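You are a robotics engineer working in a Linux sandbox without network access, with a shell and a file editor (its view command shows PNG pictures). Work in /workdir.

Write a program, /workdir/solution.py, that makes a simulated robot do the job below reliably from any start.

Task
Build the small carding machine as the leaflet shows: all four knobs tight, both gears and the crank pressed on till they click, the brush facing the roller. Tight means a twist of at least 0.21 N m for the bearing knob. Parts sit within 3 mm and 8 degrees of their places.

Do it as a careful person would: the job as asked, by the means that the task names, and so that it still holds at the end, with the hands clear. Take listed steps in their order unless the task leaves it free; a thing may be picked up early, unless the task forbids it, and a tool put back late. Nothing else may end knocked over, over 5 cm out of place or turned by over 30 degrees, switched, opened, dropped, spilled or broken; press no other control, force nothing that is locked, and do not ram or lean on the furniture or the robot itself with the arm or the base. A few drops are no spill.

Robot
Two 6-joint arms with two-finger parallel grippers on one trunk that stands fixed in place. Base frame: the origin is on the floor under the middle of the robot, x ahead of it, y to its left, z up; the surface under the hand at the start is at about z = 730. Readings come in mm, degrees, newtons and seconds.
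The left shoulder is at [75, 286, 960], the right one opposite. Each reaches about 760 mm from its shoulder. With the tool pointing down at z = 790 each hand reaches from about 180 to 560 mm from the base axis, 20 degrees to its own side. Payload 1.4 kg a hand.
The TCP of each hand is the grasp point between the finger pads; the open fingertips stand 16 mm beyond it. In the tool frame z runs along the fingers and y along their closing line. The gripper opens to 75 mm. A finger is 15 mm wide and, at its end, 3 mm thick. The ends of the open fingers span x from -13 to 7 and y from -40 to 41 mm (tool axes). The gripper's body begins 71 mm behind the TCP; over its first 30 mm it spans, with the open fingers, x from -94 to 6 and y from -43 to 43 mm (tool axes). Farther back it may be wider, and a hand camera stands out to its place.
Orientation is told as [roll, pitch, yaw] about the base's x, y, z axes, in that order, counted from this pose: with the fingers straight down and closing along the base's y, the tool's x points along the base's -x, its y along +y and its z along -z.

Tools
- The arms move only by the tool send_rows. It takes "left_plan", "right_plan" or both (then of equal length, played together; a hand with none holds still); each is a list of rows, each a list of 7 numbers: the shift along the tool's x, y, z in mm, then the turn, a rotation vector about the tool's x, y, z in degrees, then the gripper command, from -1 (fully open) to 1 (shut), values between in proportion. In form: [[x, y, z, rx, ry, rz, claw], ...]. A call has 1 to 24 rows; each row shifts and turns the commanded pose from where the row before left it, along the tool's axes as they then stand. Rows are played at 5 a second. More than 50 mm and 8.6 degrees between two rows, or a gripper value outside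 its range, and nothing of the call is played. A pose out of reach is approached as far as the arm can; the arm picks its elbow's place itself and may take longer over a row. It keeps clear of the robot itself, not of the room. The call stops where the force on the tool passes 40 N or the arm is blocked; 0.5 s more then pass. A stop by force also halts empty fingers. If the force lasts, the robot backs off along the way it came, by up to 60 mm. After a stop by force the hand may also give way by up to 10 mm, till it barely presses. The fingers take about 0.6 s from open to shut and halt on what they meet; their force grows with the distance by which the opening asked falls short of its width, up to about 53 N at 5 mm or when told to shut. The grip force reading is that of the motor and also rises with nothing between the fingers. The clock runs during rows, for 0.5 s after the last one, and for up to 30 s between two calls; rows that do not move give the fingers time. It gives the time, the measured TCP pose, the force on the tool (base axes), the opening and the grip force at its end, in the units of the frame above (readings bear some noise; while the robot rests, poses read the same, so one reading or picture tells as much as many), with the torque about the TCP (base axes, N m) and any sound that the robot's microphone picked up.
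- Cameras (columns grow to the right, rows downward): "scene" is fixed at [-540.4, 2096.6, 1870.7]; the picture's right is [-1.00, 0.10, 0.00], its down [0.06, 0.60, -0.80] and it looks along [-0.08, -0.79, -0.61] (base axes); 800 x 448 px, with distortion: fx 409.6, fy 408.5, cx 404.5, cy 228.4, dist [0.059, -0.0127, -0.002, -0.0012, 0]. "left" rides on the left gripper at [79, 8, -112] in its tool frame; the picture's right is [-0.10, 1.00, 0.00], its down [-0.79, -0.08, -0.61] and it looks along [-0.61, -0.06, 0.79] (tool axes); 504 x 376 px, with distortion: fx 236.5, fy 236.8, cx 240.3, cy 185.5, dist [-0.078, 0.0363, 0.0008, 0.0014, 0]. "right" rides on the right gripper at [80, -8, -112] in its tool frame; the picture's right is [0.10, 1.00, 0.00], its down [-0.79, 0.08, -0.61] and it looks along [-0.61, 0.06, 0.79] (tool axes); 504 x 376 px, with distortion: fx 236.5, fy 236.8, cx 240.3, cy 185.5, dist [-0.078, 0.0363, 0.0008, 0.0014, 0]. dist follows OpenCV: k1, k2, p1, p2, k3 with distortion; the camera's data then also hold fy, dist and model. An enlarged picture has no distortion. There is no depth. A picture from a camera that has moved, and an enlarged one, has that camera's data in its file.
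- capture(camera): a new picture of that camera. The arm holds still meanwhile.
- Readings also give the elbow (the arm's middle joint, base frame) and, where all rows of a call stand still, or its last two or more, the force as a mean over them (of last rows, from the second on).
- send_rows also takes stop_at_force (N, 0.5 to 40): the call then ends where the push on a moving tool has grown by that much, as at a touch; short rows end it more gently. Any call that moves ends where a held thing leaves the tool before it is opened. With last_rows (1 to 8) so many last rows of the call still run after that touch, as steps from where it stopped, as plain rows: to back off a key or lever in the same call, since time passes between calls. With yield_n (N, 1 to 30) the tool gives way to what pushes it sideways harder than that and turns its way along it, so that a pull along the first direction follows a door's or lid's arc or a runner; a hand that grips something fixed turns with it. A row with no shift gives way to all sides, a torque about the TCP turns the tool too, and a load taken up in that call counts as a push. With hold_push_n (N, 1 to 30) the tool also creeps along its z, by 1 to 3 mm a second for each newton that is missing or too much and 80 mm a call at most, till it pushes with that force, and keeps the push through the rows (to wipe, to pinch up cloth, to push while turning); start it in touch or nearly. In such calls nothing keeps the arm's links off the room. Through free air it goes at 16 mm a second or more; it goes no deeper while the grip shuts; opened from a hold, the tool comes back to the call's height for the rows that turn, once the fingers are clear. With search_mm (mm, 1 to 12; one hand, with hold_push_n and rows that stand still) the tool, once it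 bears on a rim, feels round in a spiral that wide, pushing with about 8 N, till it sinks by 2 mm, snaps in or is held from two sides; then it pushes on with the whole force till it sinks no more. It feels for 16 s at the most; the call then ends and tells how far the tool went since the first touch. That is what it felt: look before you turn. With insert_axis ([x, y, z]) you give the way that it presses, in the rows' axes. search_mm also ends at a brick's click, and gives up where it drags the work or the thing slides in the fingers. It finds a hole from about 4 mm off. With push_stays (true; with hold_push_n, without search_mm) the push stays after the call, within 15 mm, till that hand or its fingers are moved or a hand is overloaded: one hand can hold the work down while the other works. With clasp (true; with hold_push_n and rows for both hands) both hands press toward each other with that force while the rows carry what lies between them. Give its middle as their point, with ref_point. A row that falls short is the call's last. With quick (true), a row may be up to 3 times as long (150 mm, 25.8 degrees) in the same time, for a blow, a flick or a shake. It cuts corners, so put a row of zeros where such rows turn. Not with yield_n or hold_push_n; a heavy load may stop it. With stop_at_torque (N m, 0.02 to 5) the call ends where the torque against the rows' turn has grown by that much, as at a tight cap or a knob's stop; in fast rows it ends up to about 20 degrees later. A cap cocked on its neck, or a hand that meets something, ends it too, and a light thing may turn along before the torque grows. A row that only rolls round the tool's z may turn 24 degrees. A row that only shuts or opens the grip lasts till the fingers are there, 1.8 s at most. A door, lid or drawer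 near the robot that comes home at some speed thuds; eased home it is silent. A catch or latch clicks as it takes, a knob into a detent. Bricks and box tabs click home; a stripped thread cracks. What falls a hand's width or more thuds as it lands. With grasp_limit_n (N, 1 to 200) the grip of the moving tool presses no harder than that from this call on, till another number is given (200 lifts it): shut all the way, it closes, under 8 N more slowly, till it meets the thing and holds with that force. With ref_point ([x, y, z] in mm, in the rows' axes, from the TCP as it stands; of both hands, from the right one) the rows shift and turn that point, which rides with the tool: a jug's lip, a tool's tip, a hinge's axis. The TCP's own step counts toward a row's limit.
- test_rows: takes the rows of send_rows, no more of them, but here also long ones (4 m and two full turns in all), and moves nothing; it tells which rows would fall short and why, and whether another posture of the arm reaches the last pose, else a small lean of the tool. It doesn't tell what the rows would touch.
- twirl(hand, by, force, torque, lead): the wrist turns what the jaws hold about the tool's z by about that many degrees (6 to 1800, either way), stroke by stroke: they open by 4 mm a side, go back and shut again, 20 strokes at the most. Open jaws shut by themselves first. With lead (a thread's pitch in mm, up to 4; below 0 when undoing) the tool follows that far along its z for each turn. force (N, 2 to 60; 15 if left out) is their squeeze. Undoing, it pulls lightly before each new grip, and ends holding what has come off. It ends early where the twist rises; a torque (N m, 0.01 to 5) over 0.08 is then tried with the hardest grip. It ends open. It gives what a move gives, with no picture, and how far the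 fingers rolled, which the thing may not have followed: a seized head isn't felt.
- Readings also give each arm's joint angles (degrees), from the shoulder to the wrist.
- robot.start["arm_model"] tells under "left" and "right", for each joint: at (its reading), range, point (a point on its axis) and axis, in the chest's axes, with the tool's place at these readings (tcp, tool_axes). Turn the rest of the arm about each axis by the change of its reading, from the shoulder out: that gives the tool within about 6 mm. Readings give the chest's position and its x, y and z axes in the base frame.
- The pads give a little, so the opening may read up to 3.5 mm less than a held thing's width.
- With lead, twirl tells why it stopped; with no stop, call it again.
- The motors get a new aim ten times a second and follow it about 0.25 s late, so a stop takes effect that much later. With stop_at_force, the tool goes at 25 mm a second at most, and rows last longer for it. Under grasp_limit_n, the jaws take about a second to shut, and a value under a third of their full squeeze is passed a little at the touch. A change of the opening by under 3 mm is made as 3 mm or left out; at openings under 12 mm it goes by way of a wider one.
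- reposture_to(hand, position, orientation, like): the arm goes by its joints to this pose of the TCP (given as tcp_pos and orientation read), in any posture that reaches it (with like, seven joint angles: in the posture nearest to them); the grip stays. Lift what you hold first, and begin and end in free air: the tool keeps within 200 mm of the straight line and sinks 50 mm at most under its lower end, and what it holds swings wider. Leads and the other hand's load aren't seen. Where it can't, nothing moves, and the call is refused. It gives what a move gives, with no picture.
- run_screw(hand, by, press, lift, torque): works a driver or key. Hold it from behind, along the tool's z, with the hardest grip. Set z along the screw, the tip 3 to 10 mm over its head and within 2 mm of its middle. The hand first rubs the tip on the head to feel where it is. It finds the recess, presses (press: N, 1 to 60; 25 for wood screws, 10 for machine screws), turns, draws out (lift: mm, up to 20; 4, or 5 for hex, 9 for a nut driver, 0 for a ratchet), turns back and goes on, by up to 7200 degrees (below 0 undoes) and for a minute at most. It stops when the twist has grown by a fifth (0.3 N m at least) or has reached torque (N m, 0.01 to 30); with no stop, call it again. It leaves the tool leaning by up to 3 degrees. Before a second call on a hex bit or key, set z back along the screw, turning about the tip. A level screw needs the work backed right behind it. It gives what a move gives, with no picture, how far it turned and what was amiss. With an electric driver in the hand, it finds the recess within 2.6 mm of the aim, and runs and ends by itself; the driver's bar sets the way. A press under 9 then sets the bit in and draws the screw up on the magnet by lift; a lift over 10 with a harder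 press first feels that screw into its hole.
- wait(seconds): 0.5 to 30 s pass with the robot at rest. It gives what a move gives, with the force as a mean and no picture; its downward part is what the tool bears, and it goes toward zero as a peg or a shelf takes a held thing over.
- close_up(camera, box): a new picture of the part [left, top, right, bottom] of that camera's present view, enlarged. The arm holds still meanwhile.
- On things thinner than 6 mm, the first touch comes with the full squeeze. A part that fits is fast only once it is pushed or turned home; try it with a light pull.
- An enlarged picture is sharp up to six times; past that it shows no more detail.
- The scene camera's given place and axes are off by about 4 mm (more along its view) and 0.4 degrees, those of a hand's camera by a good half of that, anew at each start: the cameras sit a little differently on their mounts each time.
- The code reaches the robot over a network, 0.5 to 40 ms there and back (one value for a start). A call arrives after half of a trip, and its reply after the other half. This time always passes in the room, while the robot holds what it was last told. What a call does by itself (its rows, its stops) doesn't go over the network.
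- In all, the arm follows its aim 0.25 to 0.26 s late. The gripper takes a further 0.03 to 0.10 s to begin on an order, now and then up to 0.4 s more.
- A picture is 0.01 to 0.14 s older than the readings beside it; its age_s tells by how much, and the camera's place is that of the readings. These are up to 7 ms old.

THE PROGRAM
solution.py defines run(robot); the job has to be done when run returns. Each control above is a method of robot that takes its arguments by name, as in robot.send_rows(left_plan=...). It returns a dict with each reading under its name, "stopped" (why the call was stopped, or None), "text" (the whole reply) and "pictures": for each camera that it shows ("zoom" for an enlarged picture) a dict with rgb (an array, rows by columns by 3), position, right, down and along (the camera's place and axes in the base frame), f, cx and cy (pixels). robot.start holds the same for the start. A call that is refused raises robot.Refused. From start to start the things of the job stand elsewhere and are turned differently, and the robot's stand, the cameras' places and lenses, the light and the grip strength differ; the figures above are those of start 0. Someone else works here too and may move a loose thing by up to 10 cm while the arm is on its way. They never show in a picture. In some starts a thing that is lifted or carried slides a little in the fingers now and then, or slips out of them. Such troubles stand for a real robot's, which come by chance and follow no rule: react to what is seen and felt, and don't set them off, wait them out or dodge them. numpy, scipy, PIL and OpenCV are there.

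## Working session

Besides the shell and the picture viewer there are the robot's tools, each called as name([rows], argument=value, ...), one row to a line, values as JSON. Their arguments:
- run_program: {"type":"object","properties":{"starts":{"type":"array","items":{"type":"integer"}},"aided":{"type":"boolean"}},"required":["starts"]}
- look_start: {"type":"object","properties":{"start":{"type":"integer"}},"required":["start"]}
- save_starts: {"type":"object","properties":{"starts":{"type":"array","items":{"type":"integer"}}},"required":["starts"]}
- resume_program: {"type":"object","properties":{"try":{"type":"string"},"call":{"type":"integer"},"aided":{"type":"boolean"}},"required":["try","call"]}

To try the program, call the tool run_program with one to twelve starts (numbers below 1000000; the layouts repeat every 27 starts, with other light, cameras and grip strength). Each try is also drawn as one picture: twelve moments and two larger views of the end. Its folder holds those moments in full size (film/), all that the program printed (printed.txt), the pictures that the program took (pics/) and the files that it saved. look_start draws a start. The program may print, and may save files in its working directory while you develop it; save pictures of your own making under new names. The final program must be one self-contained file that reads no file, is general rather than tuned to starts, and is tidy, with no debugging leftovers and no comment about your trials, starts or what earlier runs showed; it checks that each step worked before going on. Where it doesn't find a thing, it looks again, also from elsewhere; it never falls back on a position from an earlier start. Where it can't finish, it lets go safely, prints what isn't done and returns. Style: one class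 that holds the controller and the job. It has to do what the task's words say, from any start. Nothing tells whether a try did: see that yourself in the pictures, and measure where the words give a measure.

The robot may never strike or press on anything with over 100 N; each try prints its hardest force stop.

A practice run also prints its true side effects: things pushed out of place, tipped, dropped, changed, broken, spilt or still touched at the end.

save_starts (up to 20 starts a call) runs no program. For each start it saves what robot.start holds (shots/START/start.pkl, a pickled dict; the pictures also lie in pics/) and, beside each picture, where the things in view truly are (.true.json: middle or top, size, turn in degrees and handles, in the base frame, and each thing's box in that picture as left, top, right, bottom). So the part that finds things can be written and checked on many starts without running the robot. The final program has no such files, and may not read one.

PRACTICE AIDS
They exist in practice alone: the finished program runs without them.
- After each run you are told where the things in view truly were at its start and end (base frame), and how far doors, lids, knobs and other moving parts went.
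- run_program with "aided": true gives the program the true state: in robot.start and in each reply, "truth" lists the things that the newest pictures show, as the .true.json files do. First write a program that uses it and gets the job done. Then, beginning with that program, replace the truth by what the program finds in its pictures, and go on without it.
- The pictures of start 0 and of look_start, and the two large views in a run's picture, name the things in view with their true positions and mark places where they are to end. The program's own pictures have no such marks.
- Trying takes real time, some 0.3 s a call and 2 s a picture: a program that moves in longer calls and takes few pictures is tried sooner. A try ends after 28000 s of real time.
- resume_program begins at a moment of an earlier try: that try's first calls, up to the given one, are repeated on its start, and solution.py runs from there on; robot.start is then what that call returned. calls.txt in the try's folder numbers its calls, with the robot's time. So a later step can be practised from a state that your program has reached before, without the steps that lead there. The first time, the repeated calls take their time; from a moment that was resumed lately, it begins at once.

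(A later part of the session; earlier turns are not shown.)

View /workdir/runs/004_start0/film.png

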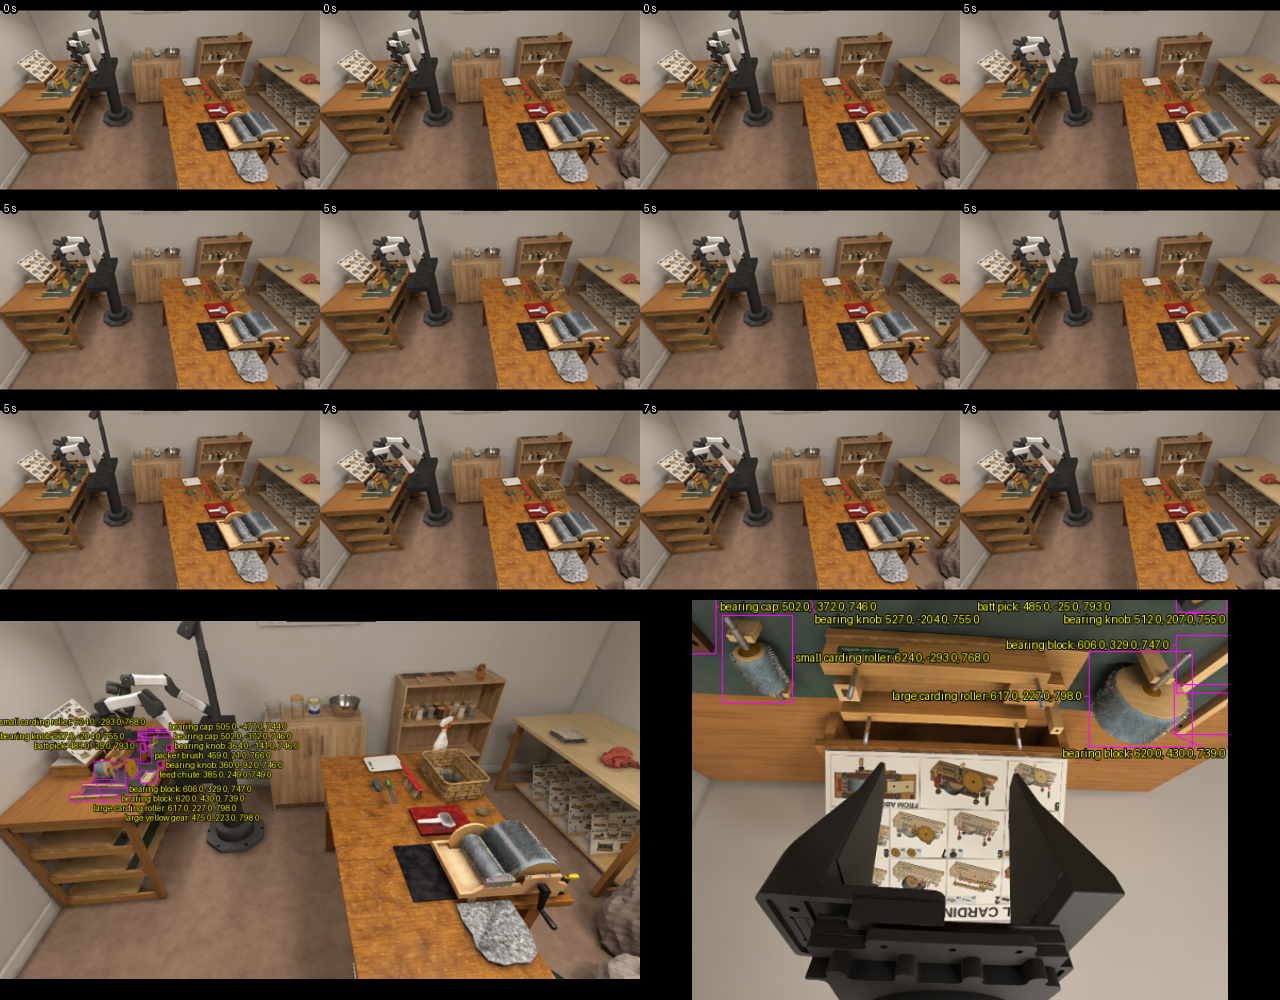

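```bash
cd /workdir; cat runs/004_start0/pics/001_zoom.json runs/004_start0/pics/006_zoom.json; python3 -c "
from PIL import Image
for n in ['001','002','006']: print(Image.open(f'runs/004_start0/pics/{n}_zoom.png').size)"
```

```text
{"position": [-540.4, 2096.6, 1870.7], "right": [-0.9953, 0.0964, 0.0], "down": [0.0584, 0.6028, -0.7957], "along": [-0.0767, -0.792, -0.6057], "f": 1860.6, "cx": 1735.3, "cy": 613.1, "age_s": 0.112}{"position": [392.4, -60.9, 1057.6], "right": [-0.0901, 0.9942, -0.0597], "down": [0.3981, 0.0909, 0.9128], "along": [0.9129, 0.0584, -0.4039], "f": 455.1, "cx": 228.9, "cy": 291.8, "age_s": 0.025}(800, 448)
(800, 448)
(504, 376)
```

View /workdir/runs/004_start0/pics/001_zoom.png

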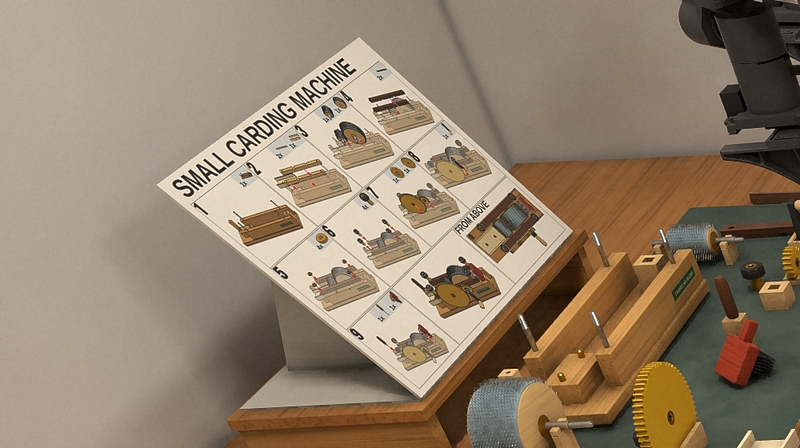

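View /workdir/runs/004_start0/pics/002_zoom.png

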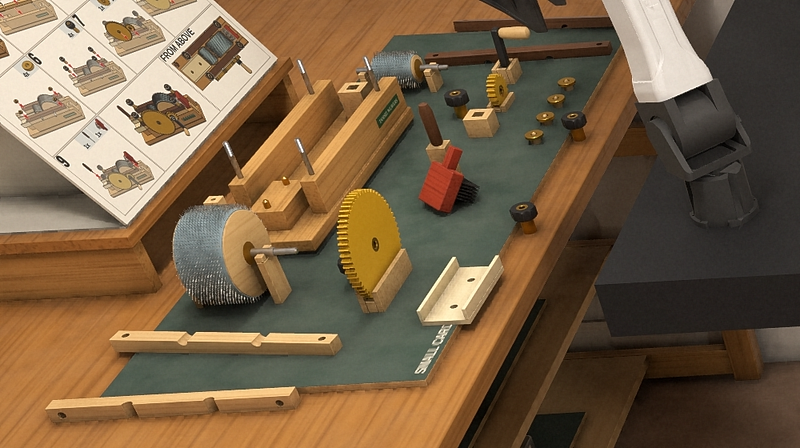

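View /workdir/runs/004_start0/pics/007_zoom.png

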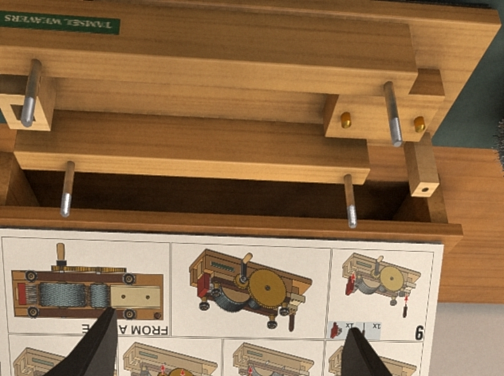

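```bash
cd /workdir; cat > solution.py <<'E'
import numpy as np, json
from scipy.spatial.transform import Rotation as Rot
from PIL import Image
R0=np.diag([-1.,1.,-1.])
def ori2R(o): return Rot.from_euler('xyz',o,degrees=True).as_matrix()@R0
def run(robot):
    r=robot.start
    def move(hand,pos,ori,grip=-1):
        nonlocal r
        p=np.array(r[hand+'_tcp_pos']);R=ori2R(r[hand+'_orientation'])
        Rt=ori2R(ori);rv=Rot.from_matrix(R.T@Rt).as_rotvec(degrees=True)
        d=np.array(pos)-p
        n=int(max(np.linalg.norm(d)/25,np.linalg.norm(rv)/5))+1
        rows=[]
        for i in range(n):
            rows.append(list(R.T@d/n)+list(rv/n)+[grip])
            R=R@Rot.from_rotvec(rv/n,degrees=True).as_matrix()
        print(robot.test_rows(**{hand+'_plan':rows})['text'])
        r=robot.send_rows(**{hand+'_plan':rows})
        print(hand,pos,ori,'->',r[hand+'_tcp_pos'],r[hand+'_orientation'],r['stopped'],list(r.get('pictures',{})))
        print(r['text'].split('right_elbow')[1])
    move('left',[300,300,1000],[0,0,0])
    move('right',[640,-40,1130],[0,-68,0])
    q=robot.capture(camera='right')
    p=q['pictures']['right']
    for j in range(3):
      for i in range(3):
        x=135+i*75; y=20+j*60
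        robot.close_up(camera='right',box=[x,y,x+100,y+75])
E
```

```text
(no output)
```

run_program(starts=[0])

```text
start 0: the program ran to its end; ended at 6 s after 14 calls; force stops 0; side effects: none; picture: runs/005_start0/film.png
truly, at the start (base frame, mm): feed chute middle [385.0, 249.0, 749.0], turned -92.0 degrees; bearing block middle [606.0, 329.0, 747.0], turned -8.0 degrees; bearing cap middle [502.0, -372.0, 746.0], turned 3.0 degrees; brass washer middle [410.0, -120.0, 749.0], turned -90.0 degrees; brass washer middle [410.0, -170.0, 749.0], turned -90.0 degrees; bearing block middle [620.0, 430.0, 739.0], turned 0.0 degrees; bearing cap middle [505.0, -477.0, 744.0], turned 173.0 degrees; brass washer middle [410.0, -220.0, 749.0], turned -90.0 degrees; brass washer middle [410.0, -270.0, 749.0], turned -90.0 degrees; large carding roller middle [617.0, 227.0, 798.0], turned -90.0 degrees; small carding roller middle [624.0, -293.0, 768.0], turned -90.0 degrees; packer brush middle [459.0, 21.0, 766.0], turned 46.0 degrees; batt pick middle [485.0, -25.0, 793.0], turned -90.0 degrees; bearing knob middle [512.0, 207.0, 755.0], turned -162.0 degrees; bearing knob middle [360.0, 92.0, 746.0], turned 125.0 degrees; bearing knob middle [364.0, -141.0, 746.0], turned 175.0 degrees
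truly, at the end (base frame, mm): feed chute middle [385.0, 249.0, 749.0], turned -92.0 degrees; bearing block middle [606.0, 329.0, 747.0], turned -8.0 degrees; bearing cap middle [502.0, -372.0, 746.0], turned 3.0 degrees; brass washer middle [410.0, -120.0, 749.0], turned -90.0 degrees; brass washer middle [410.0, -170.0, 749.0], turned -90.0 degrees; bearing block middle [620.0, 430.0, 739.0], turned 0.0 degrees; bearing cap middle [505.0, -477.0, 744.0], turned 173.0 degrees; brass washer middle [410.0, -220.0, 749.0], turned -90.0 degrees; brass washer middle [410.0, -270.0, 749.0], turned -90.0 degrees; large carding roller middle [617.0, 227.0, 798.0], turned -90.0 degrees; small carding roller middle [624.0, -293.0, 768.0], turned -90.0 degrees; packer brush middle [459.0, 21.0, 766.0], turned 46.0 degrees; batt pick middle [485.0, -25.0, 793.0], turned -90.0 degrees; bearing knob middle [360.0, 92.0, 746.0], turned 125.0 degrees; bearing knob middle [364.0, -141.0, 746.0], turned 175.0 degrees; bearing knob middle [527.0, -204.0, 755.0], turned -112.0 degrees
every row is in reach
left [300, 300, 1000] [0, 0, 0] -> [299.2, 302.3, 1000.7] [0.4, 0.1, 0.0] None []
: [126.9, -284.1, 1219.0]
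left joints allow a turn about the tool's z of: [120.0, -120.0]
chest position: [0.0, -0.1, 960.1]
chest axes: [[1.0, 0.0, 0.0], [0.0, 1.0, 0.0], [0.0, 0.0, 1.0]]
right hand would fall short: row 16 (row 16: the arm is stretched; short by 25.0 mm and 4.0 degrees; no clear posture reaches the last pose from here; it does with the tool turned by [4.0, -11.0, 10.0] degrees about the base axes)
right [640, -40, 1130] [0, -68, 0] -> [620.4, -52.4, 1107.7] [-1.9, -62.1, 1.5] None []
: [259.0, -185.0, 1120.0]
right hand out of reach, approached as far as the arm can: row 16 (row 16: the arm is stretched; short by 24.0 mm and 4.0 degrees)
right joints allow a turn about the tool's z of: [100.0, 0.0]
chest position: [0.0, -0.1, 960.1]
chest axes: [[1.0, 0.0, 0.0], [0.0, 1.0, 0.0], [0.0, 0.0, 1.0]]
```

```bash
cd /workdir; ls runs/005_start0/pics | grep png; python3 -c "
from PIL import Image
import glob
fs=sorted(glob.glob('runs/005_start0/pics/*zoom.png'))
W=Image.new('RGB',(504*3,376*3))
for k,f in enumerate(fs): W.paste(Image.open(f),((k%3)*504,(k//3)*376))
W.rotate(180).save('pics/leaf.png')"
```

```text
000_left.png
000_right.png
000_scene.png
006_right.png
007_zoom.png
008_zoom.png
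009_zoom.png
010_zoom.png
011_zoom.png
012_zoom.png
013_zoom.png
014_zoom.png
015_zoom.png
```

View /workdir/pics/leaf.png

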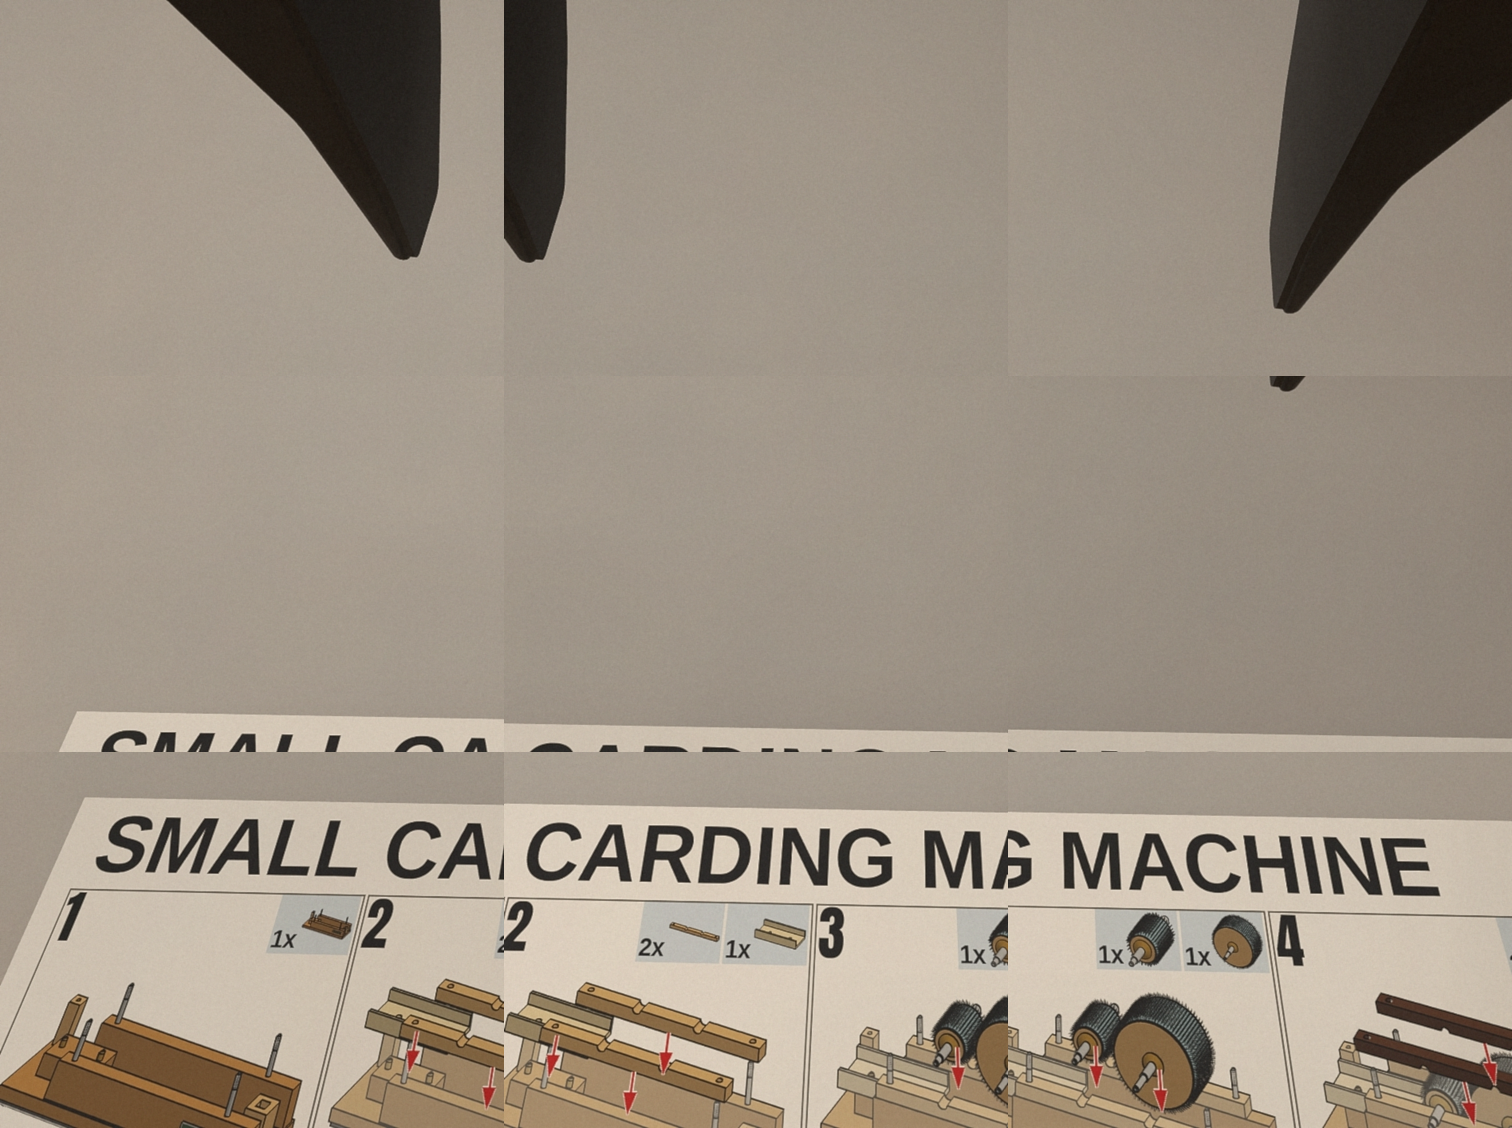

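```bash
cd /workdir; python3 - <<'E'
s=open('solution.py').read()
s=s[:s.index("    move('right',[640")]
s+='''    move('right',[640,-40,1090],[0,-45,0])
    q=robot.capture(camera='right')
    p=q['pictures']['right']
    import cv2
    g=p['rgb'].min(2)
    for j in range(3):
      for i in range(4):
        x=130+i*55; y=40+j*42
        robot.close_up(camera='right',box=[x,y,x+76,y+57])
'''
open('solution.py','w').write(s)
E
```

```text
(no output)
```

run_program(starts=[0], aided=true)

```text
start 0: the program ran to its end; ended at 5 s after 17 calls; force stops 0; side effects: none; picture: runs/006_start0/film.png
truly, at the start (base frame, mm): feed chute middle [385.0, 249.0, 749.0], turned -92.0 degrees; bearing block middle [606.0, 329.0, 747.0], turned -8.0 degrees; bearing cap middle [502.0, -372.0, 746.0], turned 3.0 degrees; brass washer middle [410.0, -120.0, 749.0], turned -90.0 degrees; brass washer middle [410.0, -170.0, 749.0], turned -90.0 degrees; bearing block middle [620.0, 430.0, 739.0], turned 0.0 degrees; bearing cap middle [505.0, -477.0, 744.0], turned 173.0 degrees; brass washer middle [410.0, -220.0, 749.0], turned -90.0 degrees; brass washer middle [410.0, -270.0, 749.0], turned -90.0 degrees; large carding roller middle [617.0, 227.0, 798.0], turned -90.0 degrees; small carding roller middle [624.0, -293.0, 768.0], turned -90.0 degrees; packer brush middle [459.0, 21.0, 766.0], turned 46.0 degrees; batt pick middle [485.0, -25.0, 793.0], turned -90.0 degrees; bearing knob middle [512.0, 207.0, 755.0], turned -162.0 degrees; bearing knob middle [360.0, 92.0, 746.0], turned 125.0 degrees; bearing knob middle [364.0, -141.0, 746.0], turned 175.0 degrees
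truly, at the end (base frame, mm): feed chute middle [385.0, 249.0, 749.0], turned -92.0 degrees; bearing block middle [606.0, 329.0, 747.0], turned -8.0 degrees; bearing cap middle [502.0, -372.0, 746.0], turned 3.0 degrees; brass washer middle [410.0, -120.0, 749.0], turned -90.0 degrees; brass washer middle [410.0, -170.0, 749.0], turned -90.0 degrees; bearing block middle [620.0, 430.0, 739.0], turned 0.0 degrees; bearing cap middle [505.0, -477.0, 744.0], turned 173.0 degrees; brass washer middle [410.0, -220.0, 749.0], turned -90.0 degrees; brass washer middle [410.0, -270.0, 749.0], turned -90.0 degrees; large carding roller middle [617.0, 227.0, 798.0], turned -90.0 degrees; small carding roller middle [624.0, -293.0, 768.0], turned -90.0 degrees; packer brush middle [459.0, 21.0, 766.0], turned 46.0 degrees; batt pick middle [485.0, -25.0, 793.0], turned -90.0 degrees; bearing knob middle [512.0, 207.0, 755.0], turned -162.0 degrees; bearing knob middle [360.0, 92.0, 746.0], turned 125.0 degrees; bearing knob middle [364.0, -141.0, 746.0], turned 175.0 degrees
every row is in reach
left [300, 300, 1000] [0, 0, 0] -> [299.2, 302.3, 1000.7] [0.4, 0.1, 0.0] None []
: [126.9, -284.1, 1219.0]
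left joints allow a turn about the tool's z of: [120.0, -120.0]
chest position: [0.0, -0.1, 960.1]
chest axes: [[1.0, 0.0, 0.0], [0.0, 1.0, 0.0], [0.0, 0.0, 1.0]]
right hand would fall short: row 9, 10, 11, 12, 13, 14, 15, 16 (row 9: joint 4 at its end (1 is at the shoulder); short by 13.0 mm and 1.0 degrees; no clear posture reaches the last pose from here; it does with the tool turned by [0.0, -30.0, 0.0] degrees about the base axes)
right [640, -40, 1090] [0, -45, 0] -> [488.0, -127.8, 1049.5] [-0.6, -22.4, 0.5] None []
: [251.0, -218.0, 1146.0]
right hand out of reach, approached as far as the arm can: row 9 (row 9: joint 4 at its end (1 is at the shoulder); short by 11.0 mm and 1.0 degrees)
right joints allow a turn about the tool's z of: [90.0, -10.0]
chest position: [0.0, -0.1, 960.1]
chest axes: [[1.0, 0.0, 0.0], [0.0, 1.0, 0.0], [0.0, 0.0, 1.0]]
```

```bash
cd /workdir; cat > stitch.py <<'E'
import sys,glob,json,numpy as np,cv2
d=sys.argv[1]
fs=sorted(glob.glob(d+'/pics/*zoom.png'))
F=1500;W=np.zeros((1300,1700,3),np.uint8);cx,cy=800,1150
for f in fs:
    j=json.load(open(f[:-3]+'json'));im=cv2.imread(f)
    s=F/j['f'];M=np.array([[s,0,cx-s*j['cx']],[0,s,cy-s*j['cy']]])
    w=cv2.warpAffine(im,M,(1700,1300));m=cv2.warpAffine(np.ones(im.shape[:2],np.uint8)*255,M,(1700,1300))==255
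    W[m]=w[m]
cv2.imwrite('pics/leaf.png',W[::-1,::-1])
E
python3 stitch.py $(ls -d runs/* | tail -1)
```

```text
(no output)
```

View /workdir/pics/leaf.png

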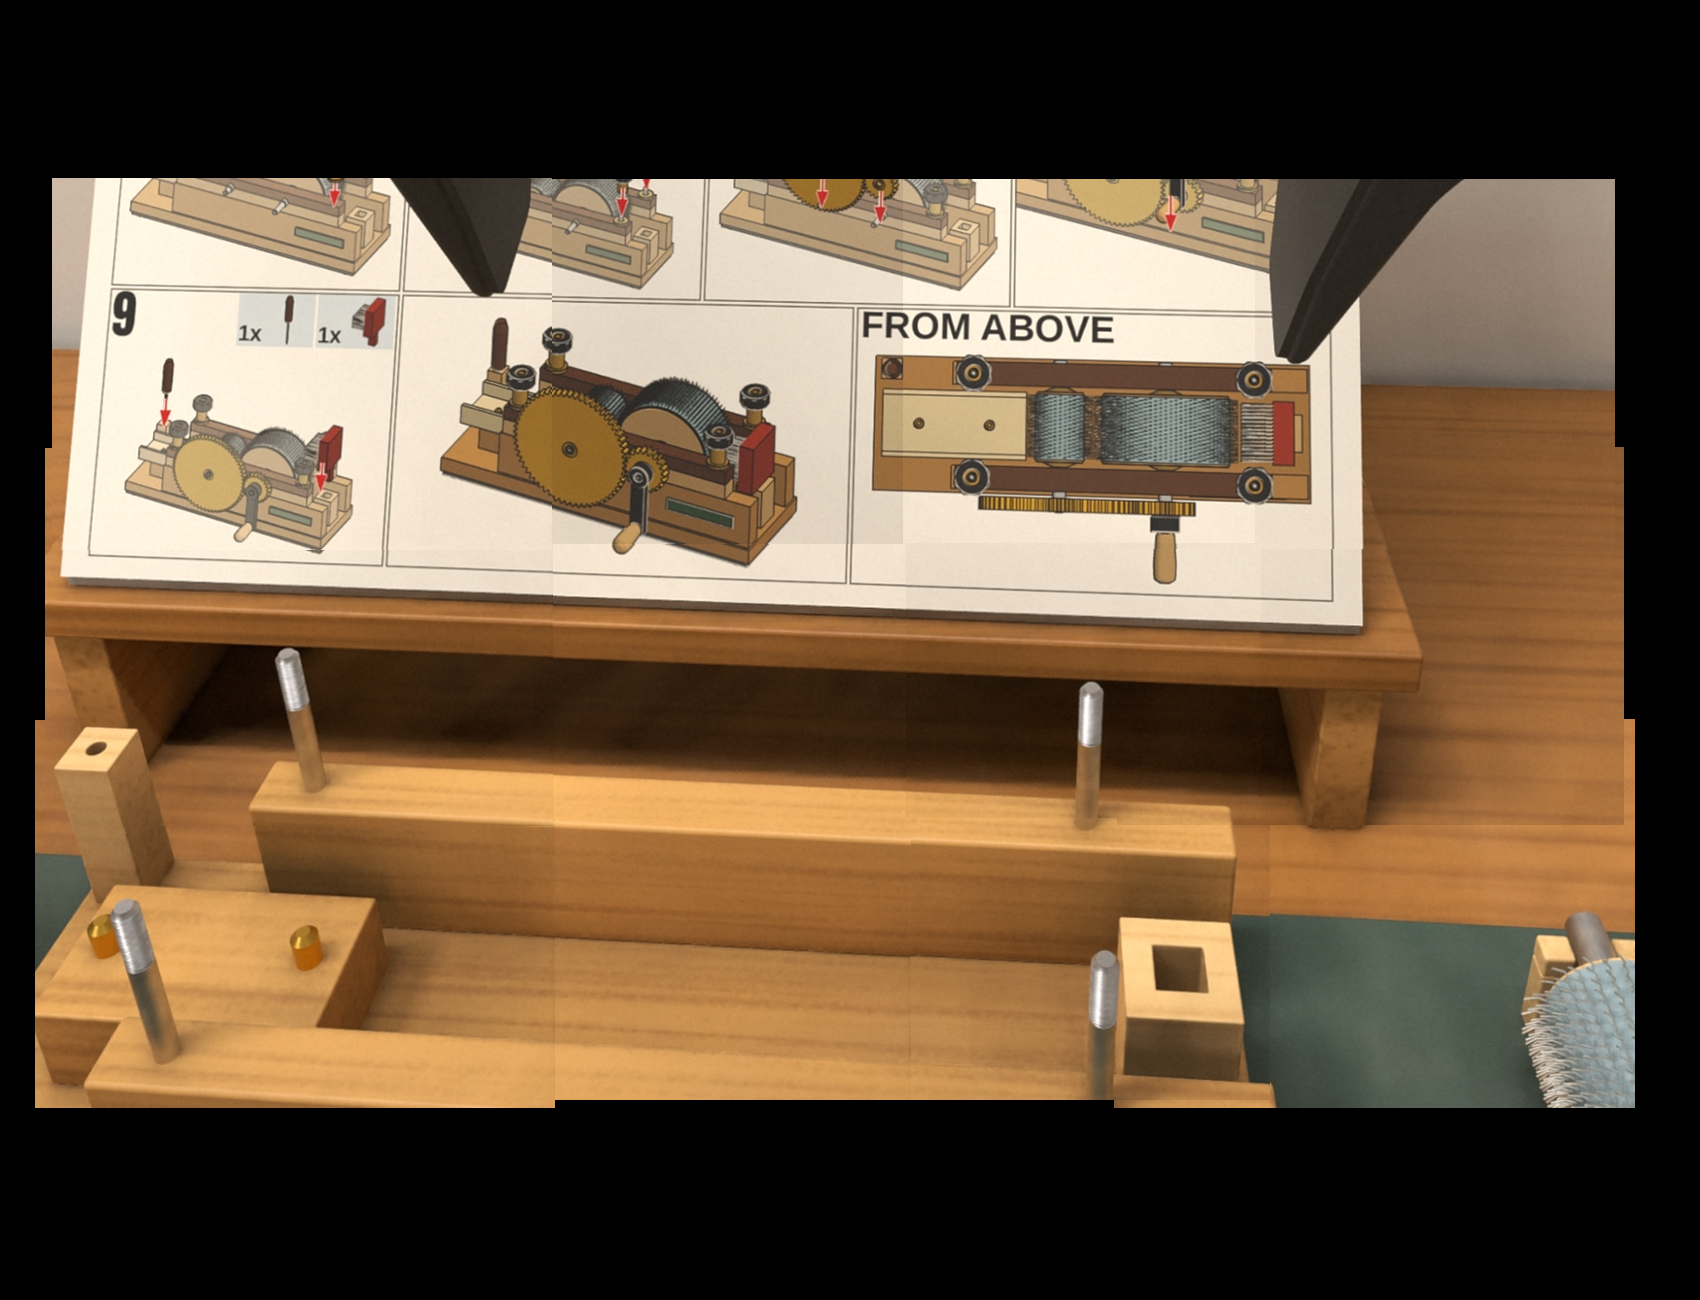

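```bash
cd /workdir; cat > kin0.py <<'E'
import pickle,numpy as np
from scipy.spatial.transform import Rotation as Rot
np.set_printoptions(precision=3,suppress=True,linewidth=150)
def chain(m,q):
    R=np.eye(3);t=np.zeros(3);pts=[];axs=[]
    for i in range(7):
        a=np.array(m['axis'][i]);p=np.array(m['point'][i])
        pts.append(R@p+t);axs.append(R@a)
        if np.linalg.norm(a)<.5: continue
        Ri=Rot.from_rotvec(a/np.linalg.norm(a)*np.radians(q[i]-m['at'][i])).as_matrix()
        t=t+R@(p-Ri@p);R=R@Ri
    return np.array(pts),np.array(axs),R@np.array(m['tcp'])+t,R@np.array(m['tool_axes']).T
for s in [0,1,2,5]:
    st=pickle.load(open(f'shots/{s}/start.pkl','rb'))
    for h in ['left','right']:
        p,a,t,R=chain(st['arm_model'][h],[0,0,0,90,0,90,0])
        print(s,h,t,R.ravel())
        if s<1: print(np.c_[p,a])
E
python3 kin0.py; python3 - <<'E'
import json,pickle,numpy as np
for s in range(29):
    seen={}
    for c in ['scene','left','right']:
        for t in json.load(open(f'/workdir/shots/{s}/pics/000_{c}.true.json'))['things']:
            seen[(t['name'],tuple(t['centre']))]=t
    st=pickle.load(open(f'/workdir/shots/{s}/start.pkl','rb'))
    g=lambda n:[(t['centre'][0],t['centre'][1],t['centre'][2],t['yaw'],t['tilt']) for k,t in sorted(seen.items()) if k[0]==n]
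    f=lambda L:' '.join('(%d %d %d|%d %d)'%x for x in L)
    sc=st['pictures']['scene']
    print(s,'LR',f(g('large carding roller')),'pick',f(g('batt pick')),'cam',sc['position'],sc['f'], sorted(set(k[0] for k in seen)-{'batt pick','bearing block','bearing cap','bearing knob','brass washer','feed chute','large carding roller','small carding roller','packer brush'}))
E
```

```text
0 left [565.376 299.983 280.035] [ 0. -0.  1.  0.  1.  0. -1.  0.  0.]
[[ 60.    300.    -40.9     0.      0.     -1.   ]
 [ 79.948 299.981   0.      0.      1.      0.   ]
 [ 79.948 299.981   0.      0.      0.      0.   ]
 [ 80.014 299.986 263.993   0.      1.     -0.   ]
 [325.043 299.934 324.068   0.      1.      0.   ]
 [399.105 299.975 363.497  -0.      0.      1.   ]
 [434.343 300.023 324.037  -1.     -0.     -0.   ]]
0 right [ 565.258 -299.923  279.966] [-0. -0.  1. -0.  1.  0. -1.  0. -0.]
[[  60.    -300.     -40.9      0.       0.       1.   ]
 [  79.985 -299.935    0.      -0.       1.       0.   ]
 [  79.985 -299.935    0.       0.       0.       0.   ]
 [  79.962 -300.001  264.044   -0.       1.      -0.   ]
 [ 325.021 -300.008  323.965   -0.       1.      -0.   ]
 [ 398.983 -300.028  363.48    -0.      -0.      -1.   ]
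 [ 434.332 -300.014  323.944    1.       0.      -0.   ]]
1 left [565.339 299.986 279.985] [-0.  0.  1.  0.  1. -0. -1. -0. -0.]
1 right [ 565.333 -299.966  279.981] [-0. -0.  1.  0.  1.  0. -1.  0. -0.]
2 left [565.314 300.057 280.048] [ 0. -0.  1.  0.  1.  0. -1.  0.  0.]
2 right [ 565.256 -299.931  280.029] [-0. -0.  1. -0.  1.  0. -1. -0. -0.]
5 left [565.277 300.014 280.059] [ 0.  0.  1. -0.  1. -0. -1. -0.  0.]
5 right [ 565.265 -300.077  280.099] [ 0. -0.  1.  0.  1.  0. -1.  0.  0.]
0 LR (617 227 798|-90 90) pick (485 -25 793|-90 0) cam [-540.4 2096.6 1870.7] 409.6 []
1 LR (467 377 798|-90 90) pick (335 125 793|-90 0) cam [-496.2 2237.8 1920.8] 389.4 []
2 LR (617 227 798|-90 90) pick (485 -25 793|-90 0) cam [-945.8 1856.8 2065.3] 330.0 []
3 LR (467 278 798|-90 90) pick (335 25 793|-90 0) cam [-1243.9  2684.1  2258.4] 598.6 []
4 LR (467 227 798|-90 90) pick (335 -25 793|-90 0) cam [-1174.5  1722.2  2172. ] 278.9 []
5 LR (567 327 798|-90 90) pick (435 75 793|-90 0) cam [-698.3 1913.  2225.9] 369.4 []
6 LR (517 378 798|-90 90) pick (385 125 793|-90 0) cam [-479.6 2244.7 1915.8] 389.6 []
7 LR (467 277 798|-90 90) pick (335 25 793|-90 0) cam [-1164.7  2213.3  2238.2] 441.2 []
8 LR (617 227 798|-90 90) pick (485 -25 793|-90 0) cam [-799.2 2282.5 1260.9] 400.1 []
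9 LR (467 277 798|-90 90) pick (335 25 793|-90 0) cam [-650.5 2451.7 2077. ] 537.5 []
10 LR (467 227 798|-90 90) pick (335 -25 793|-90 0) cam [-987.8 1790.7 2189.2] 324.5 []
11 LR (467 228 798|-90 90) pick (335 -25 793|-90 0) cam [  17.1   -2.9 1484.6] 318.6 []
12 LR (517 377 798|-90 90) pick (385 125 793|-90 0) cam [-620.3 2198.4 1950.1] 400.0 []
13 LR (567 327 798|-90 90) pick (435 75 793|-90 0) cam [-352.5 2164.7 1940.9] 384.4 []
14 LR (517 377 798|-90 90) pick (385 125 793|-90 0) cam [-807.9 2152.1 1987.3] 421.2 []
15 LR (517 227 798|-90 90) pick (385 -25 793|-90 0) cam [-1172.6  1533.7  2309.9] 237.4 []
16 LR (467 227 798|-90 90) pick (335 -25 793|-90 0) cam [-962.8 1973.1 1982.2] 398.7 []
17 LR (517 377 798|-90 90) pick (385 125 793|-90 0) cam [-509.4 2456.7 1337.7] 355.3 []
18 LR (667 377 798|-90 90) pick (535 125 793|-90 0) cam [-703.2 2124.3 1987.4] 387.1 []
19 LR (567 428 798|-90 90) pick (435 175 793|-90 0) cam [-421.8 2029.8 2265. ] 413.4 []
20 LR (617 277 798|-90 90) pick (485 25 793|-90 0) cam [-1059.1  2591.1  1458.4] 598.6 []
21 LR (517 377 798|-90 90) pick (385 125 793|-90 0) cam [-769.6 2170.8 1969.8] 430.0 []
22 LR (467 277 798|-90 90) pick (335 25 793|-90 0) cam [-976.  1959.2 2061.2] 367.8 []
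23 LR (467 227 798|-90 90) pick (335 -25 793|-90 0) cam [-914.1 1683.6 2318.4] 315.6 []
24 LR (567 277 798|-90 90) pick (435 25 793|-90 0) cam [-1004.2  2909.7  1890.6] 598.6 []
25 LR (467 328 798|-90 90) pick (335 75 793|-90 0) cam [-818.6 1812.8 2318.5] 352.5 []
26 LR (467 377 798|-90 90) pick (335 125 793|-90 0) cam [-493.7 1915.7 2308.1] 411.9 []
27 LR (617 228 798|-90 90) pick (485 -25 793|-90 0) cam [-632.9 2591.8 1584.3] 520.9 []
28 LR (467 377 798|-90 90) pick (335 125 793|-90 0) cam [  14.8   18.2 1484.8] 342.8 []
```

```bash
mkdir -p /workdir/dev; cd /workdir; cat > dev/kin.py <<'E'
import numpy as np
from scipy.spatial.transform import Rotation as Rot
np.set_printoptions(precision=2,suppress=True,linewidth=160)
DOWN=np.diag([-1.,1.,-1.])
def rx(a):
    c,s=np.cos(np.radians(a)),np.sin(np.radians(a));return np.array([[1,0,0],[0,c,-s],[0,s,c]])
def ry(a):
    c,s=np.cos(np.radians(a)),np.sin(np.radians(a));return np.array([[c,0,s],[0,1,0],[-s,0,c]])
def rz(a):
    c,s=np.cos(np.radians(a)),np.sin(np.radians(a));return np.array([[c,-s,0],[s,c,0],[0,0,1]])
def pose(R,p):
    T=np.eye(4);T[:3,:3]=R;T[:3,3]=p;return T
def ori2R(o): return rz(o[2])@ry(o[1])@rx(o[0])@DOWN
def R2ori(R): return Rot.from_matrix(R@DOWN).as_euler('xyz',degrees=True)
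LO=np.array([-148,-88,2,-88,2,-118.]);HI=np.array([173,118,175,88,178,118.])
T0=np.array([[0,0,1],[0,1,0],[-1,0,0.]])
SG={'left':1,'right':-1}
def fk(hand,q,all=False):
    s=SG[hand]
    R=rz(-s*q[0]);p=np.array([60,300*s,960.])+R@[20,0,0];P=[p]
    R=R@ry(q[1]);p=p+R@[0,0,264];P.append(p)
    R=R@ry(q[2]-90);p=p+R@[245,0,60];P.append(p)
    R=R@ry(q[3]);p=p+R@[74,0,0];P.append(p)
    R=R@rz(s*(q[4]-90))@rx(-s*q[5]);p=p+R@[166.3,0,-44];P.append(p)
    T=pose(R@T0,p)
    return (T,np.array(P)) if all else T
def ik(hand,T):
    """joint angles, and stretch (1=straight arm)"""
    s=SG[hand];R=T[:3,:3]@T0.T
    W=T[:3,3]-R@[166.3,0,-44]-[60,300*s,960]
    az=np.degrees(np.arctan2(W[1],W[0]));M=rz(-az)@R
    pitch=np.degrees(np.arctan2(-M[2,0],M[0,0]));yaw=np.degrees(np.arcsin(np.clip(M[1,0],-1,1)))
    N=rz(-yaw)@ry(-pitch)@M;roll=np.degrees(np.arctan2(N[2,1],N[1,1]))
    r=np.hypot(W[0],W[1])-20-74*np.cos(np.radians(pitch));z=W[2]+74*np.sin(np.radians(pitch))
    L1,L2=264,np.hypot(245,60);d=np.hypot(r,z)
    c=np.clip((L1*L1+d*d-L2*L2)/(2*L1*d),-1,1);q2=np.degrees(np.arctan2(r,z)-np.arccos(c))
    e=np.degrees(np.arccos(np.clip((d*d-L1*L1-L2*L2)/(2*L1*L2),-1,1)))
    q3=e+np.degrees(np.arctan2(60,245))
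    q4=pitch-q2-(q3-90)
    return np.array([-s*az,q2,q3,q4,90+s*yaw,-s*roll]),d/(L1+L2)
def margin(hand,T):
    q,st=ik(hand,T)
    return min(np.min(q-LO),np.min(HI-q),(1-st)*516/1.5)
if __name__=='__main__':
    import pickle
    for s in range(4):
        st=pickle.load(open(f'/workdir/shots/{s}/start.pkl','rb'))
        for h in SG:
            q=np.delete(st[h+'_joint angles'],2);T=fk(h,q)
            print(T[:3,3],st[h+'_tcp_pos'],R2ori(T[:3,:3]),st[h+'_orientation'],ik(h,T)[0]-q)
    print(ik('right',pose(ori2R([-0.6,-22.4,0.5]),[488.0,-127.8,1049.5])))
    print(ik('right',pose(ori2R([-1.9,-62.1,1.5]),[620.4,-52.4,1107.7])))
E
python3 dev/kin.py
```

```text
[ 265.16   64.41 1005.97] [265.0, 64.5, 1005.8] [-0.21  0.06 -0.  ] [-0.2, 0.0, -0.1] [ 0. -0.  0. -0.  0.  0.]
[ 322.42 -224.93 1011.71] [322.6, -224.7, 1012.0] [-0.12  0.9  -0.1 ] [-0.1, 0.8, -0.1] [ 0. -0. -0.  0.  0.  0.]
[293.57 157.63 976.27] [293.7, 158.0, 976.1] [-0.63 -0.13 -0.1 ] [-0.6, -0.1, -0.1] [-0. -0.  0. -0.  0. -0.]
[264.66 -67.37 975.75] [264.6, -67.6, 975.5] [-0.15 -0.14  0.1 ] [-0.2, -0.1, 0.1] [-0.  0. -0.  0.  0.  0.]
[ 285.33  429.48 1007.22] [285.3, 429.3, 1007.4] [ 0.85 -0.15  0.1 ] [0.8, -0.1, 0.1] [-0. -0.  0. -0.  0.  0.]
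[ 339.56 -199.23  975.32] [339.9, -199.4, 975.7] [ 0.07  0.44 -0.  ] [0.1, 0.4, -0.1] [ 0.  0. -0.  0.  0.  0.]
[308.44 124.73 976.35] [308.4, 125.2, 976.2] [-0.31  0.07 -0.1 ] [-0.3, 0.1, 0.0] [ 0.  0. -0.  0.  0.  0.]
[ 303.56 -136.72  975.72] [304.1, -136.4, 975.7] [0.17 0.1  0.1 ] [0.2, 0.1, 0.1] [ 0.  0. -0.  0.  0.  0.]
(array([23.2 , 45.19, 23.97, 90.24, 99.02, 21.18]), np.float64(0.9960388118485447))
(array([ 29.92,  52.71,  16.48,  52.39, 116.72,  14.44]), np.float64(0.9997192338262694))
```

```bash
cd /workdir; cat > dev/base.py <<'E'
import sys,pickle
sys.path.insert(0,'/workdir/dev')
from kin import *
def look_pose(hand,cam_pos,target,roll=0,row=110):
    """tool pose such that camera at cam_pos sees target in the free half"""
    a=np.array(target,float)-cam_pos;a/=np.linalg.norm(a)
    az=np.degrees(np.arctan2(a[1],a[0]));el=np.degrees(np.arccos(-a[2]))
    off=37.7+np.degrees(np.arctan((row-185.5)/236.5))
    R=rz(az)@ry(-(el-off))@DOWN
    return pose(R,np.array(cam_pos)-R@[80,8*SG[hand],-112])
class Bot:
    def __init__(s,robot):
        s.robot=robot;s.r=robot.start;s.cmd={h:s.T(h) for h in SG};s.grip={h:-1 for h in SG};s.shots=[]
    def T(s,h): return pose(ori2R(s.r[h+'_orientation']),s.r[h+'_tcp_pos'])
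    def rows(s,h,Ts):
        rows=[];A=s.cmd[h]
        for B in Ts:
            D=np.linalg.inv(A)@B
            rows.append([float(x) for x in D[:3,3]]+[float(x) for x in Rot.from_matrix(D[:3,:3]).as_rotvec(degrees=True)]+[s.grip[h]]);A=B
        return rows
    def send(s,h,Ts,**kw):
        for i in range(0,len(Ts),24):
            s.r=s.robot.send_rows(**{h+'_plan':s.rows(h,Ts[i:i+24])},**kw);s.cmd[h]=Ts[i:i+24][-1]
            if s.r['stopped'] or 'out of reach' in s.r['text']:
                print('STOP',s.r['stopped'],s.r['text'].split('right_elbow')[1].split('chest')[0]);s.cmd[h]=s.T(h);return False
        return True
    def line(s,h,T,step=25,turn=5,**kw):
        A=s.cmd[h];rv=Rot.from_matrix(A[:3,:3].T@T[:3,:3]).as_rotvec(degrees=True);d=T[:3,3]-A[:3,3]
        n=int(max(np.linalg.norm(d)/step,np.linalg.norm(rv)/turn))+1
        return s.send(h,[pose(A[:3,:3]@Rot.from_rotvec(rv*k/n,degrees=True).as_matrix(),A[:3,3]+d*k/n) for k in range(1,n+1)],**kw)
    def joint(s,h,T,step=30,turn=6):
        a=ik(h,s.cmd[h])[0];b=ik(h,T)[0]
        if margin(h,T)<0: print('UNREACHABLE',h,T[:3,3],b,ik(h,T)[1]);return False
        n=1
        while True:
            Ts=[fk(h,a+(b-a)*k/n) for k in range(n+1)]
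            if all(np.linalg.norm(A[:3,3]-B[:3,3])<step and np.degrees(Rot.from_matrix(A[:3,:3].T@B[:3,:3]).magnitude())<turn for A,B in zip(Ts,Ts[1:])): break
            n+=1
        return s.send(h,Ts[1:])
    def err(s,h,tag=''):
        T=s.T(h);C=s.cmd[h]
        print(tag,h,'pos',T[:3,3],'err',T[:3,3]-C[:3,3],'dq',ik(h,T)[0]-ik(h,C)[0],'F',s.r[h+'_ft_force'],s.r[h+'_moment'])
    def keep(s,h,q,key):
        p=dict(q['pictures'][key]);p['tool']=s.T(h) if h in SG else None;p['hand']=h;p['truth']=q.get('truth');s.shots.append(p);return p
    def cap(s,h): return s.keep(h,s.robot.capture(camera=h),h)
    def zoom(s,h,box): return s.keep(h,s.robot.close_up(camera=h,box=[int(b) for b in box]),'zoom')
    def save(s,n='shots.pkl'): pickle.dump(s.shots,open(n,'wb'))
E
cat > solution.py <<'E'
import sys,os
sys.path.insert(0,'/workdir/dev')
from base import *
def run(robot):
    print(os.getcwd())
    b=Bot(robot)
    b.joint('left',pose(DOWN,[300,400,1000]));b.err('left')
    b.joint('right',pose(ry(-40)@DOWN,[560,-40,1010]));b.err('right')
    b.cap('right')
    for j in range(3):
      for i in range(4):
        x=125+i*55; y=5+j*50
        b.zoom('right',[x,y,x+84,y+63])
    h='left'
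    b.line(h,pose(DOWN,[380,330,900]));b.err(h)
    for ax in range(3):
      for sg in (1,-1):
        for k in range(6):
            T=b.cmd[h].copy();T[ax,3]+=sg*1.0
            b.line(h,T);b.err(h,f'{ax} {sg}')
    print(b.r['text'])
E
```

```text
(no output)
```

run_program(starts=[4], aided=true)

```text
start 4: the program ran to its end; ended at 35 s after 52 calls; force stops 0; side effects: none; picture: runs/007_start4/film.png
truly, at the start (base frame, mm): feed chute middle [355.0, 60.0, 749.0], turned 16.0 degrees; bearing block middle [310.0, 319.0, 747.0], turned -2.0 degrees; bearing cap middle [395.0, -388.0, 746.0], turned 0.0 degrees; brass washer middle [260.0, -120.0, 749.0], turned -90.0 degrees; brass washer middle [260.0, -170.0, 749.0], turned -90.0 degrees; bearing block middle [330.0, 387.0, 747.0], turned -178.0 degrees; bearing cap middle [426.0, -481.0, 745.0], turned 22.0 degrees; brass washer middle [260.0, -220.0, 749.0], turned -90.0 degrees; brass washer middle [260.0, -270.0, 749.0], turned -90.0 degrees; large carding roller middle [467.0, 227.0, 798.0], turned -90.0 degrees; small carding roller middle [474.0, -293.0, 768.0], turned -90.0 degrees; packer brush middle [387.0, -256.0, 766.0], turned -118.0 degrees; batt pick middle [335.0, -25.0, 793.0], turned -90.0 degrees; bearing knob middle [215.0, 193.0, 746.0], turned -34.0 degrees; bearing knob middle [399.0, -14.0, 755.0], turned -101.0 degrees; bearing knob middle [250.0, 2.0, 755.0], turned 28.0 degrees
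truly, at the end (base frame, mm): feed chute middle [355.0, 60.0, 749.0], turned 16.0 degrees; bearing block middle [310.0, 319.0, 747.0], turned -2.0 degrees; bearing cap middle [395.0, -388.0, 746.0], turned 0.0 degrees; brass washer middle [260.0, -120.0, 749.0], turned -90.0 degrees; brass washer middle [260.0, -170.0, 749.0], turned -90.0 degrees; bearing block middle [330.0, 387.0, 747.0], turned -178.0 degrees; bearing cap middle [426.0, -481.0, 745.0], turned 22.0 degrees; brass washer middle [260.0, -220.0, 749.0], turned -90.0 degrees; brass washer middle [260.0, -270.0, 749.0], turned -90.0 degrees; large carding roller middle [467.0, 227.0, 798.0], turned -90.0 degrees; small carding roller middle [474.0, -293.0, 768.0], turned -90.0 degrees; packer brush middle [387.0, -256.0, 766.0], turned -118.0 degrees; batt pick middle [335.0, -25.0, 793.0], turned -90.0 degrees; bearing knob middle [215.0, 193.0, 746.0], turned -34.0 degrees; bearing knob middle [399.0, -14.0, 755.0], turned -101.0 degrees; bearing knob middle [250.0, 2.0, 755.0], turned 28.0 degrees
 [0.01, -0.02, 0.0]
1 -1 left pos [379.9 331.  899. ] err [-0.1  1.  -1. ] dq [-0.09  0.23 -0.05  0.01  0.12 -0.19] F [0.7, -0.1, -0.3] [0.03, -0.01, 0.02]
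2 1 left pos [379.6 331.2 899.1] err [-0.4  1.2 -1.9] dq [-0.12  0.31  0.06 -0.08  0.13 -0.22] F [0.6, 0.6, -0.9] [0.0, -0.01, -0.02]
2 1 left pos [379.1 330.9 899.5] err [-0.9  0.9 -2.5] dq [-0.08  0.32  0.2  -0.14  0.13 -0.18] F [-0.6, 0.3, -1.1] [0.01, -0.04, 0.0]
2 1 left pos [379.1 331.5 900.2] err [-0.9  1.5 -2.8] dq [-0.19  0.26  0.35 -0.31  0.13 -0.19] F [0.6, -0.9, -0.5] [0.04, -0.02, -0.02]
2 1 left pos [378.9 330.5 901.1] err [-1.1  0.5 -2.9] dq [-0.02  0.2   0.45 -0.36  0.12 -0.12] F [-1.7, 0.7, -1.8] [0.0, -0.02, -0.04]
2 1 left pos [379.2 331.6 902.2] err [-0.8  1.6 -2.8] dq [-0.2   0.28  0.32 -0.31  0.13 -0.2 ] F [1.3, 0.0, -1.5] [0.01, -0.04, 0.0]
2 1 left pos [378.7 331.1 903.3] err [-1.3  1.1 -2.7] dq [-0.14  0.25  0.35 -0.21  0.13 -0.04] F [-3.6, -1.0, -1.4] [-0.01, -0.06, 0.01]
2 -1 left pos [378.9 330.6 903.2] err [-1.1  0.6 -1.8] dq [-0.05  0.24  0.16 -0.01  0.13 -0.05] F [0.8, -0.6, -0.9] [0.04, 0.02, -0.02]
2 -1 left pos [379.5 331.1 903.1] err [-0.5  1.1 -0.9] dq [-0.12  0.23 -0.06  0.12  0.12 -0.12] F [0.9, 0.0, 0.0] [0.03, 0.0, 0.01]
2 -1 left pos [379.5 330.7 902.4] err [-0.5  0.7 -0.6] dq [-0.06  0.12  0.01  0.06  0.12 -0.06] F [0.1, 0.6, 0.1] [-0.05, 0.01, -0.02]
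2 -1 left pos [379.9 330.4 902.1] err [-0.1  0.4  0.1] dq [-0.01  0.07 -0.1   0.12  0.11 -0.01] F [0.4, 0.5, 0.4] [0.0, 0.02, 0.0]
2 -1 left pos [379.3 330.7 900.8] err [-0.7  0.7 -0.2] dq [-0.06 -0.04  0.12  0.01  0.11 -0.16] F [3.1, 1.6, 0.9] [0.03, 0.03, -0.02]
2 -1 left pos [379.8 330.6 900.1] err [-0.2  0.6  0.1] dq [-0.05 -0.04  0.04 -0.    0.1  -0.05] F [0.7, 0.1, 0.8] [0.04, -0.02, -0.01]
time_s: 35.2
left_tcp_pos: [379.8, 330.6, 900.1]
left_orientation: [0.1, 0.0, 0.0]
left_ft_force: [0.7, 0.1, 0.8]
left_moment: [0.04, -0.02, -0.01]
left_width: 75.0
left_finger_force: 0.0
left_joint angles: [-4.8, 22.5, 0.0, 95.9, 61.6, 90.1, -4.8]
left_elbow: [181.0, 309.9, 1204.1]
right_tcp_pos: [559.6, -40.8, 1008.5]
right_orientation: [-0.5, -39.2, 0.5]
right_ft_force: [1.1, 0.8, 0.6]
right_moment: [-0.01, 0.04, 0.04]
right_width: 75.0
right_finger_force: 0.1
right_joint angles: [31.2, 52.8, 0.0, 26.1, 66.3, 109.3, 24.8]
right_elbow: [257.0, -180.9, 1119.8]
left joints allow a turn about the tool's z of: [120.0, -130.0]
chest position: [-0.1, -0.1, 960.0]
chest axes: [[1.0, 0.0, 0.0], [0.0, 1.0, 0.0], [0.0, 0.0, 1.0]]
```

```bash
cd /workdir; python3 stitch.py $(ls -d runs/* | tail -1)
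```

```text
(no output)
```

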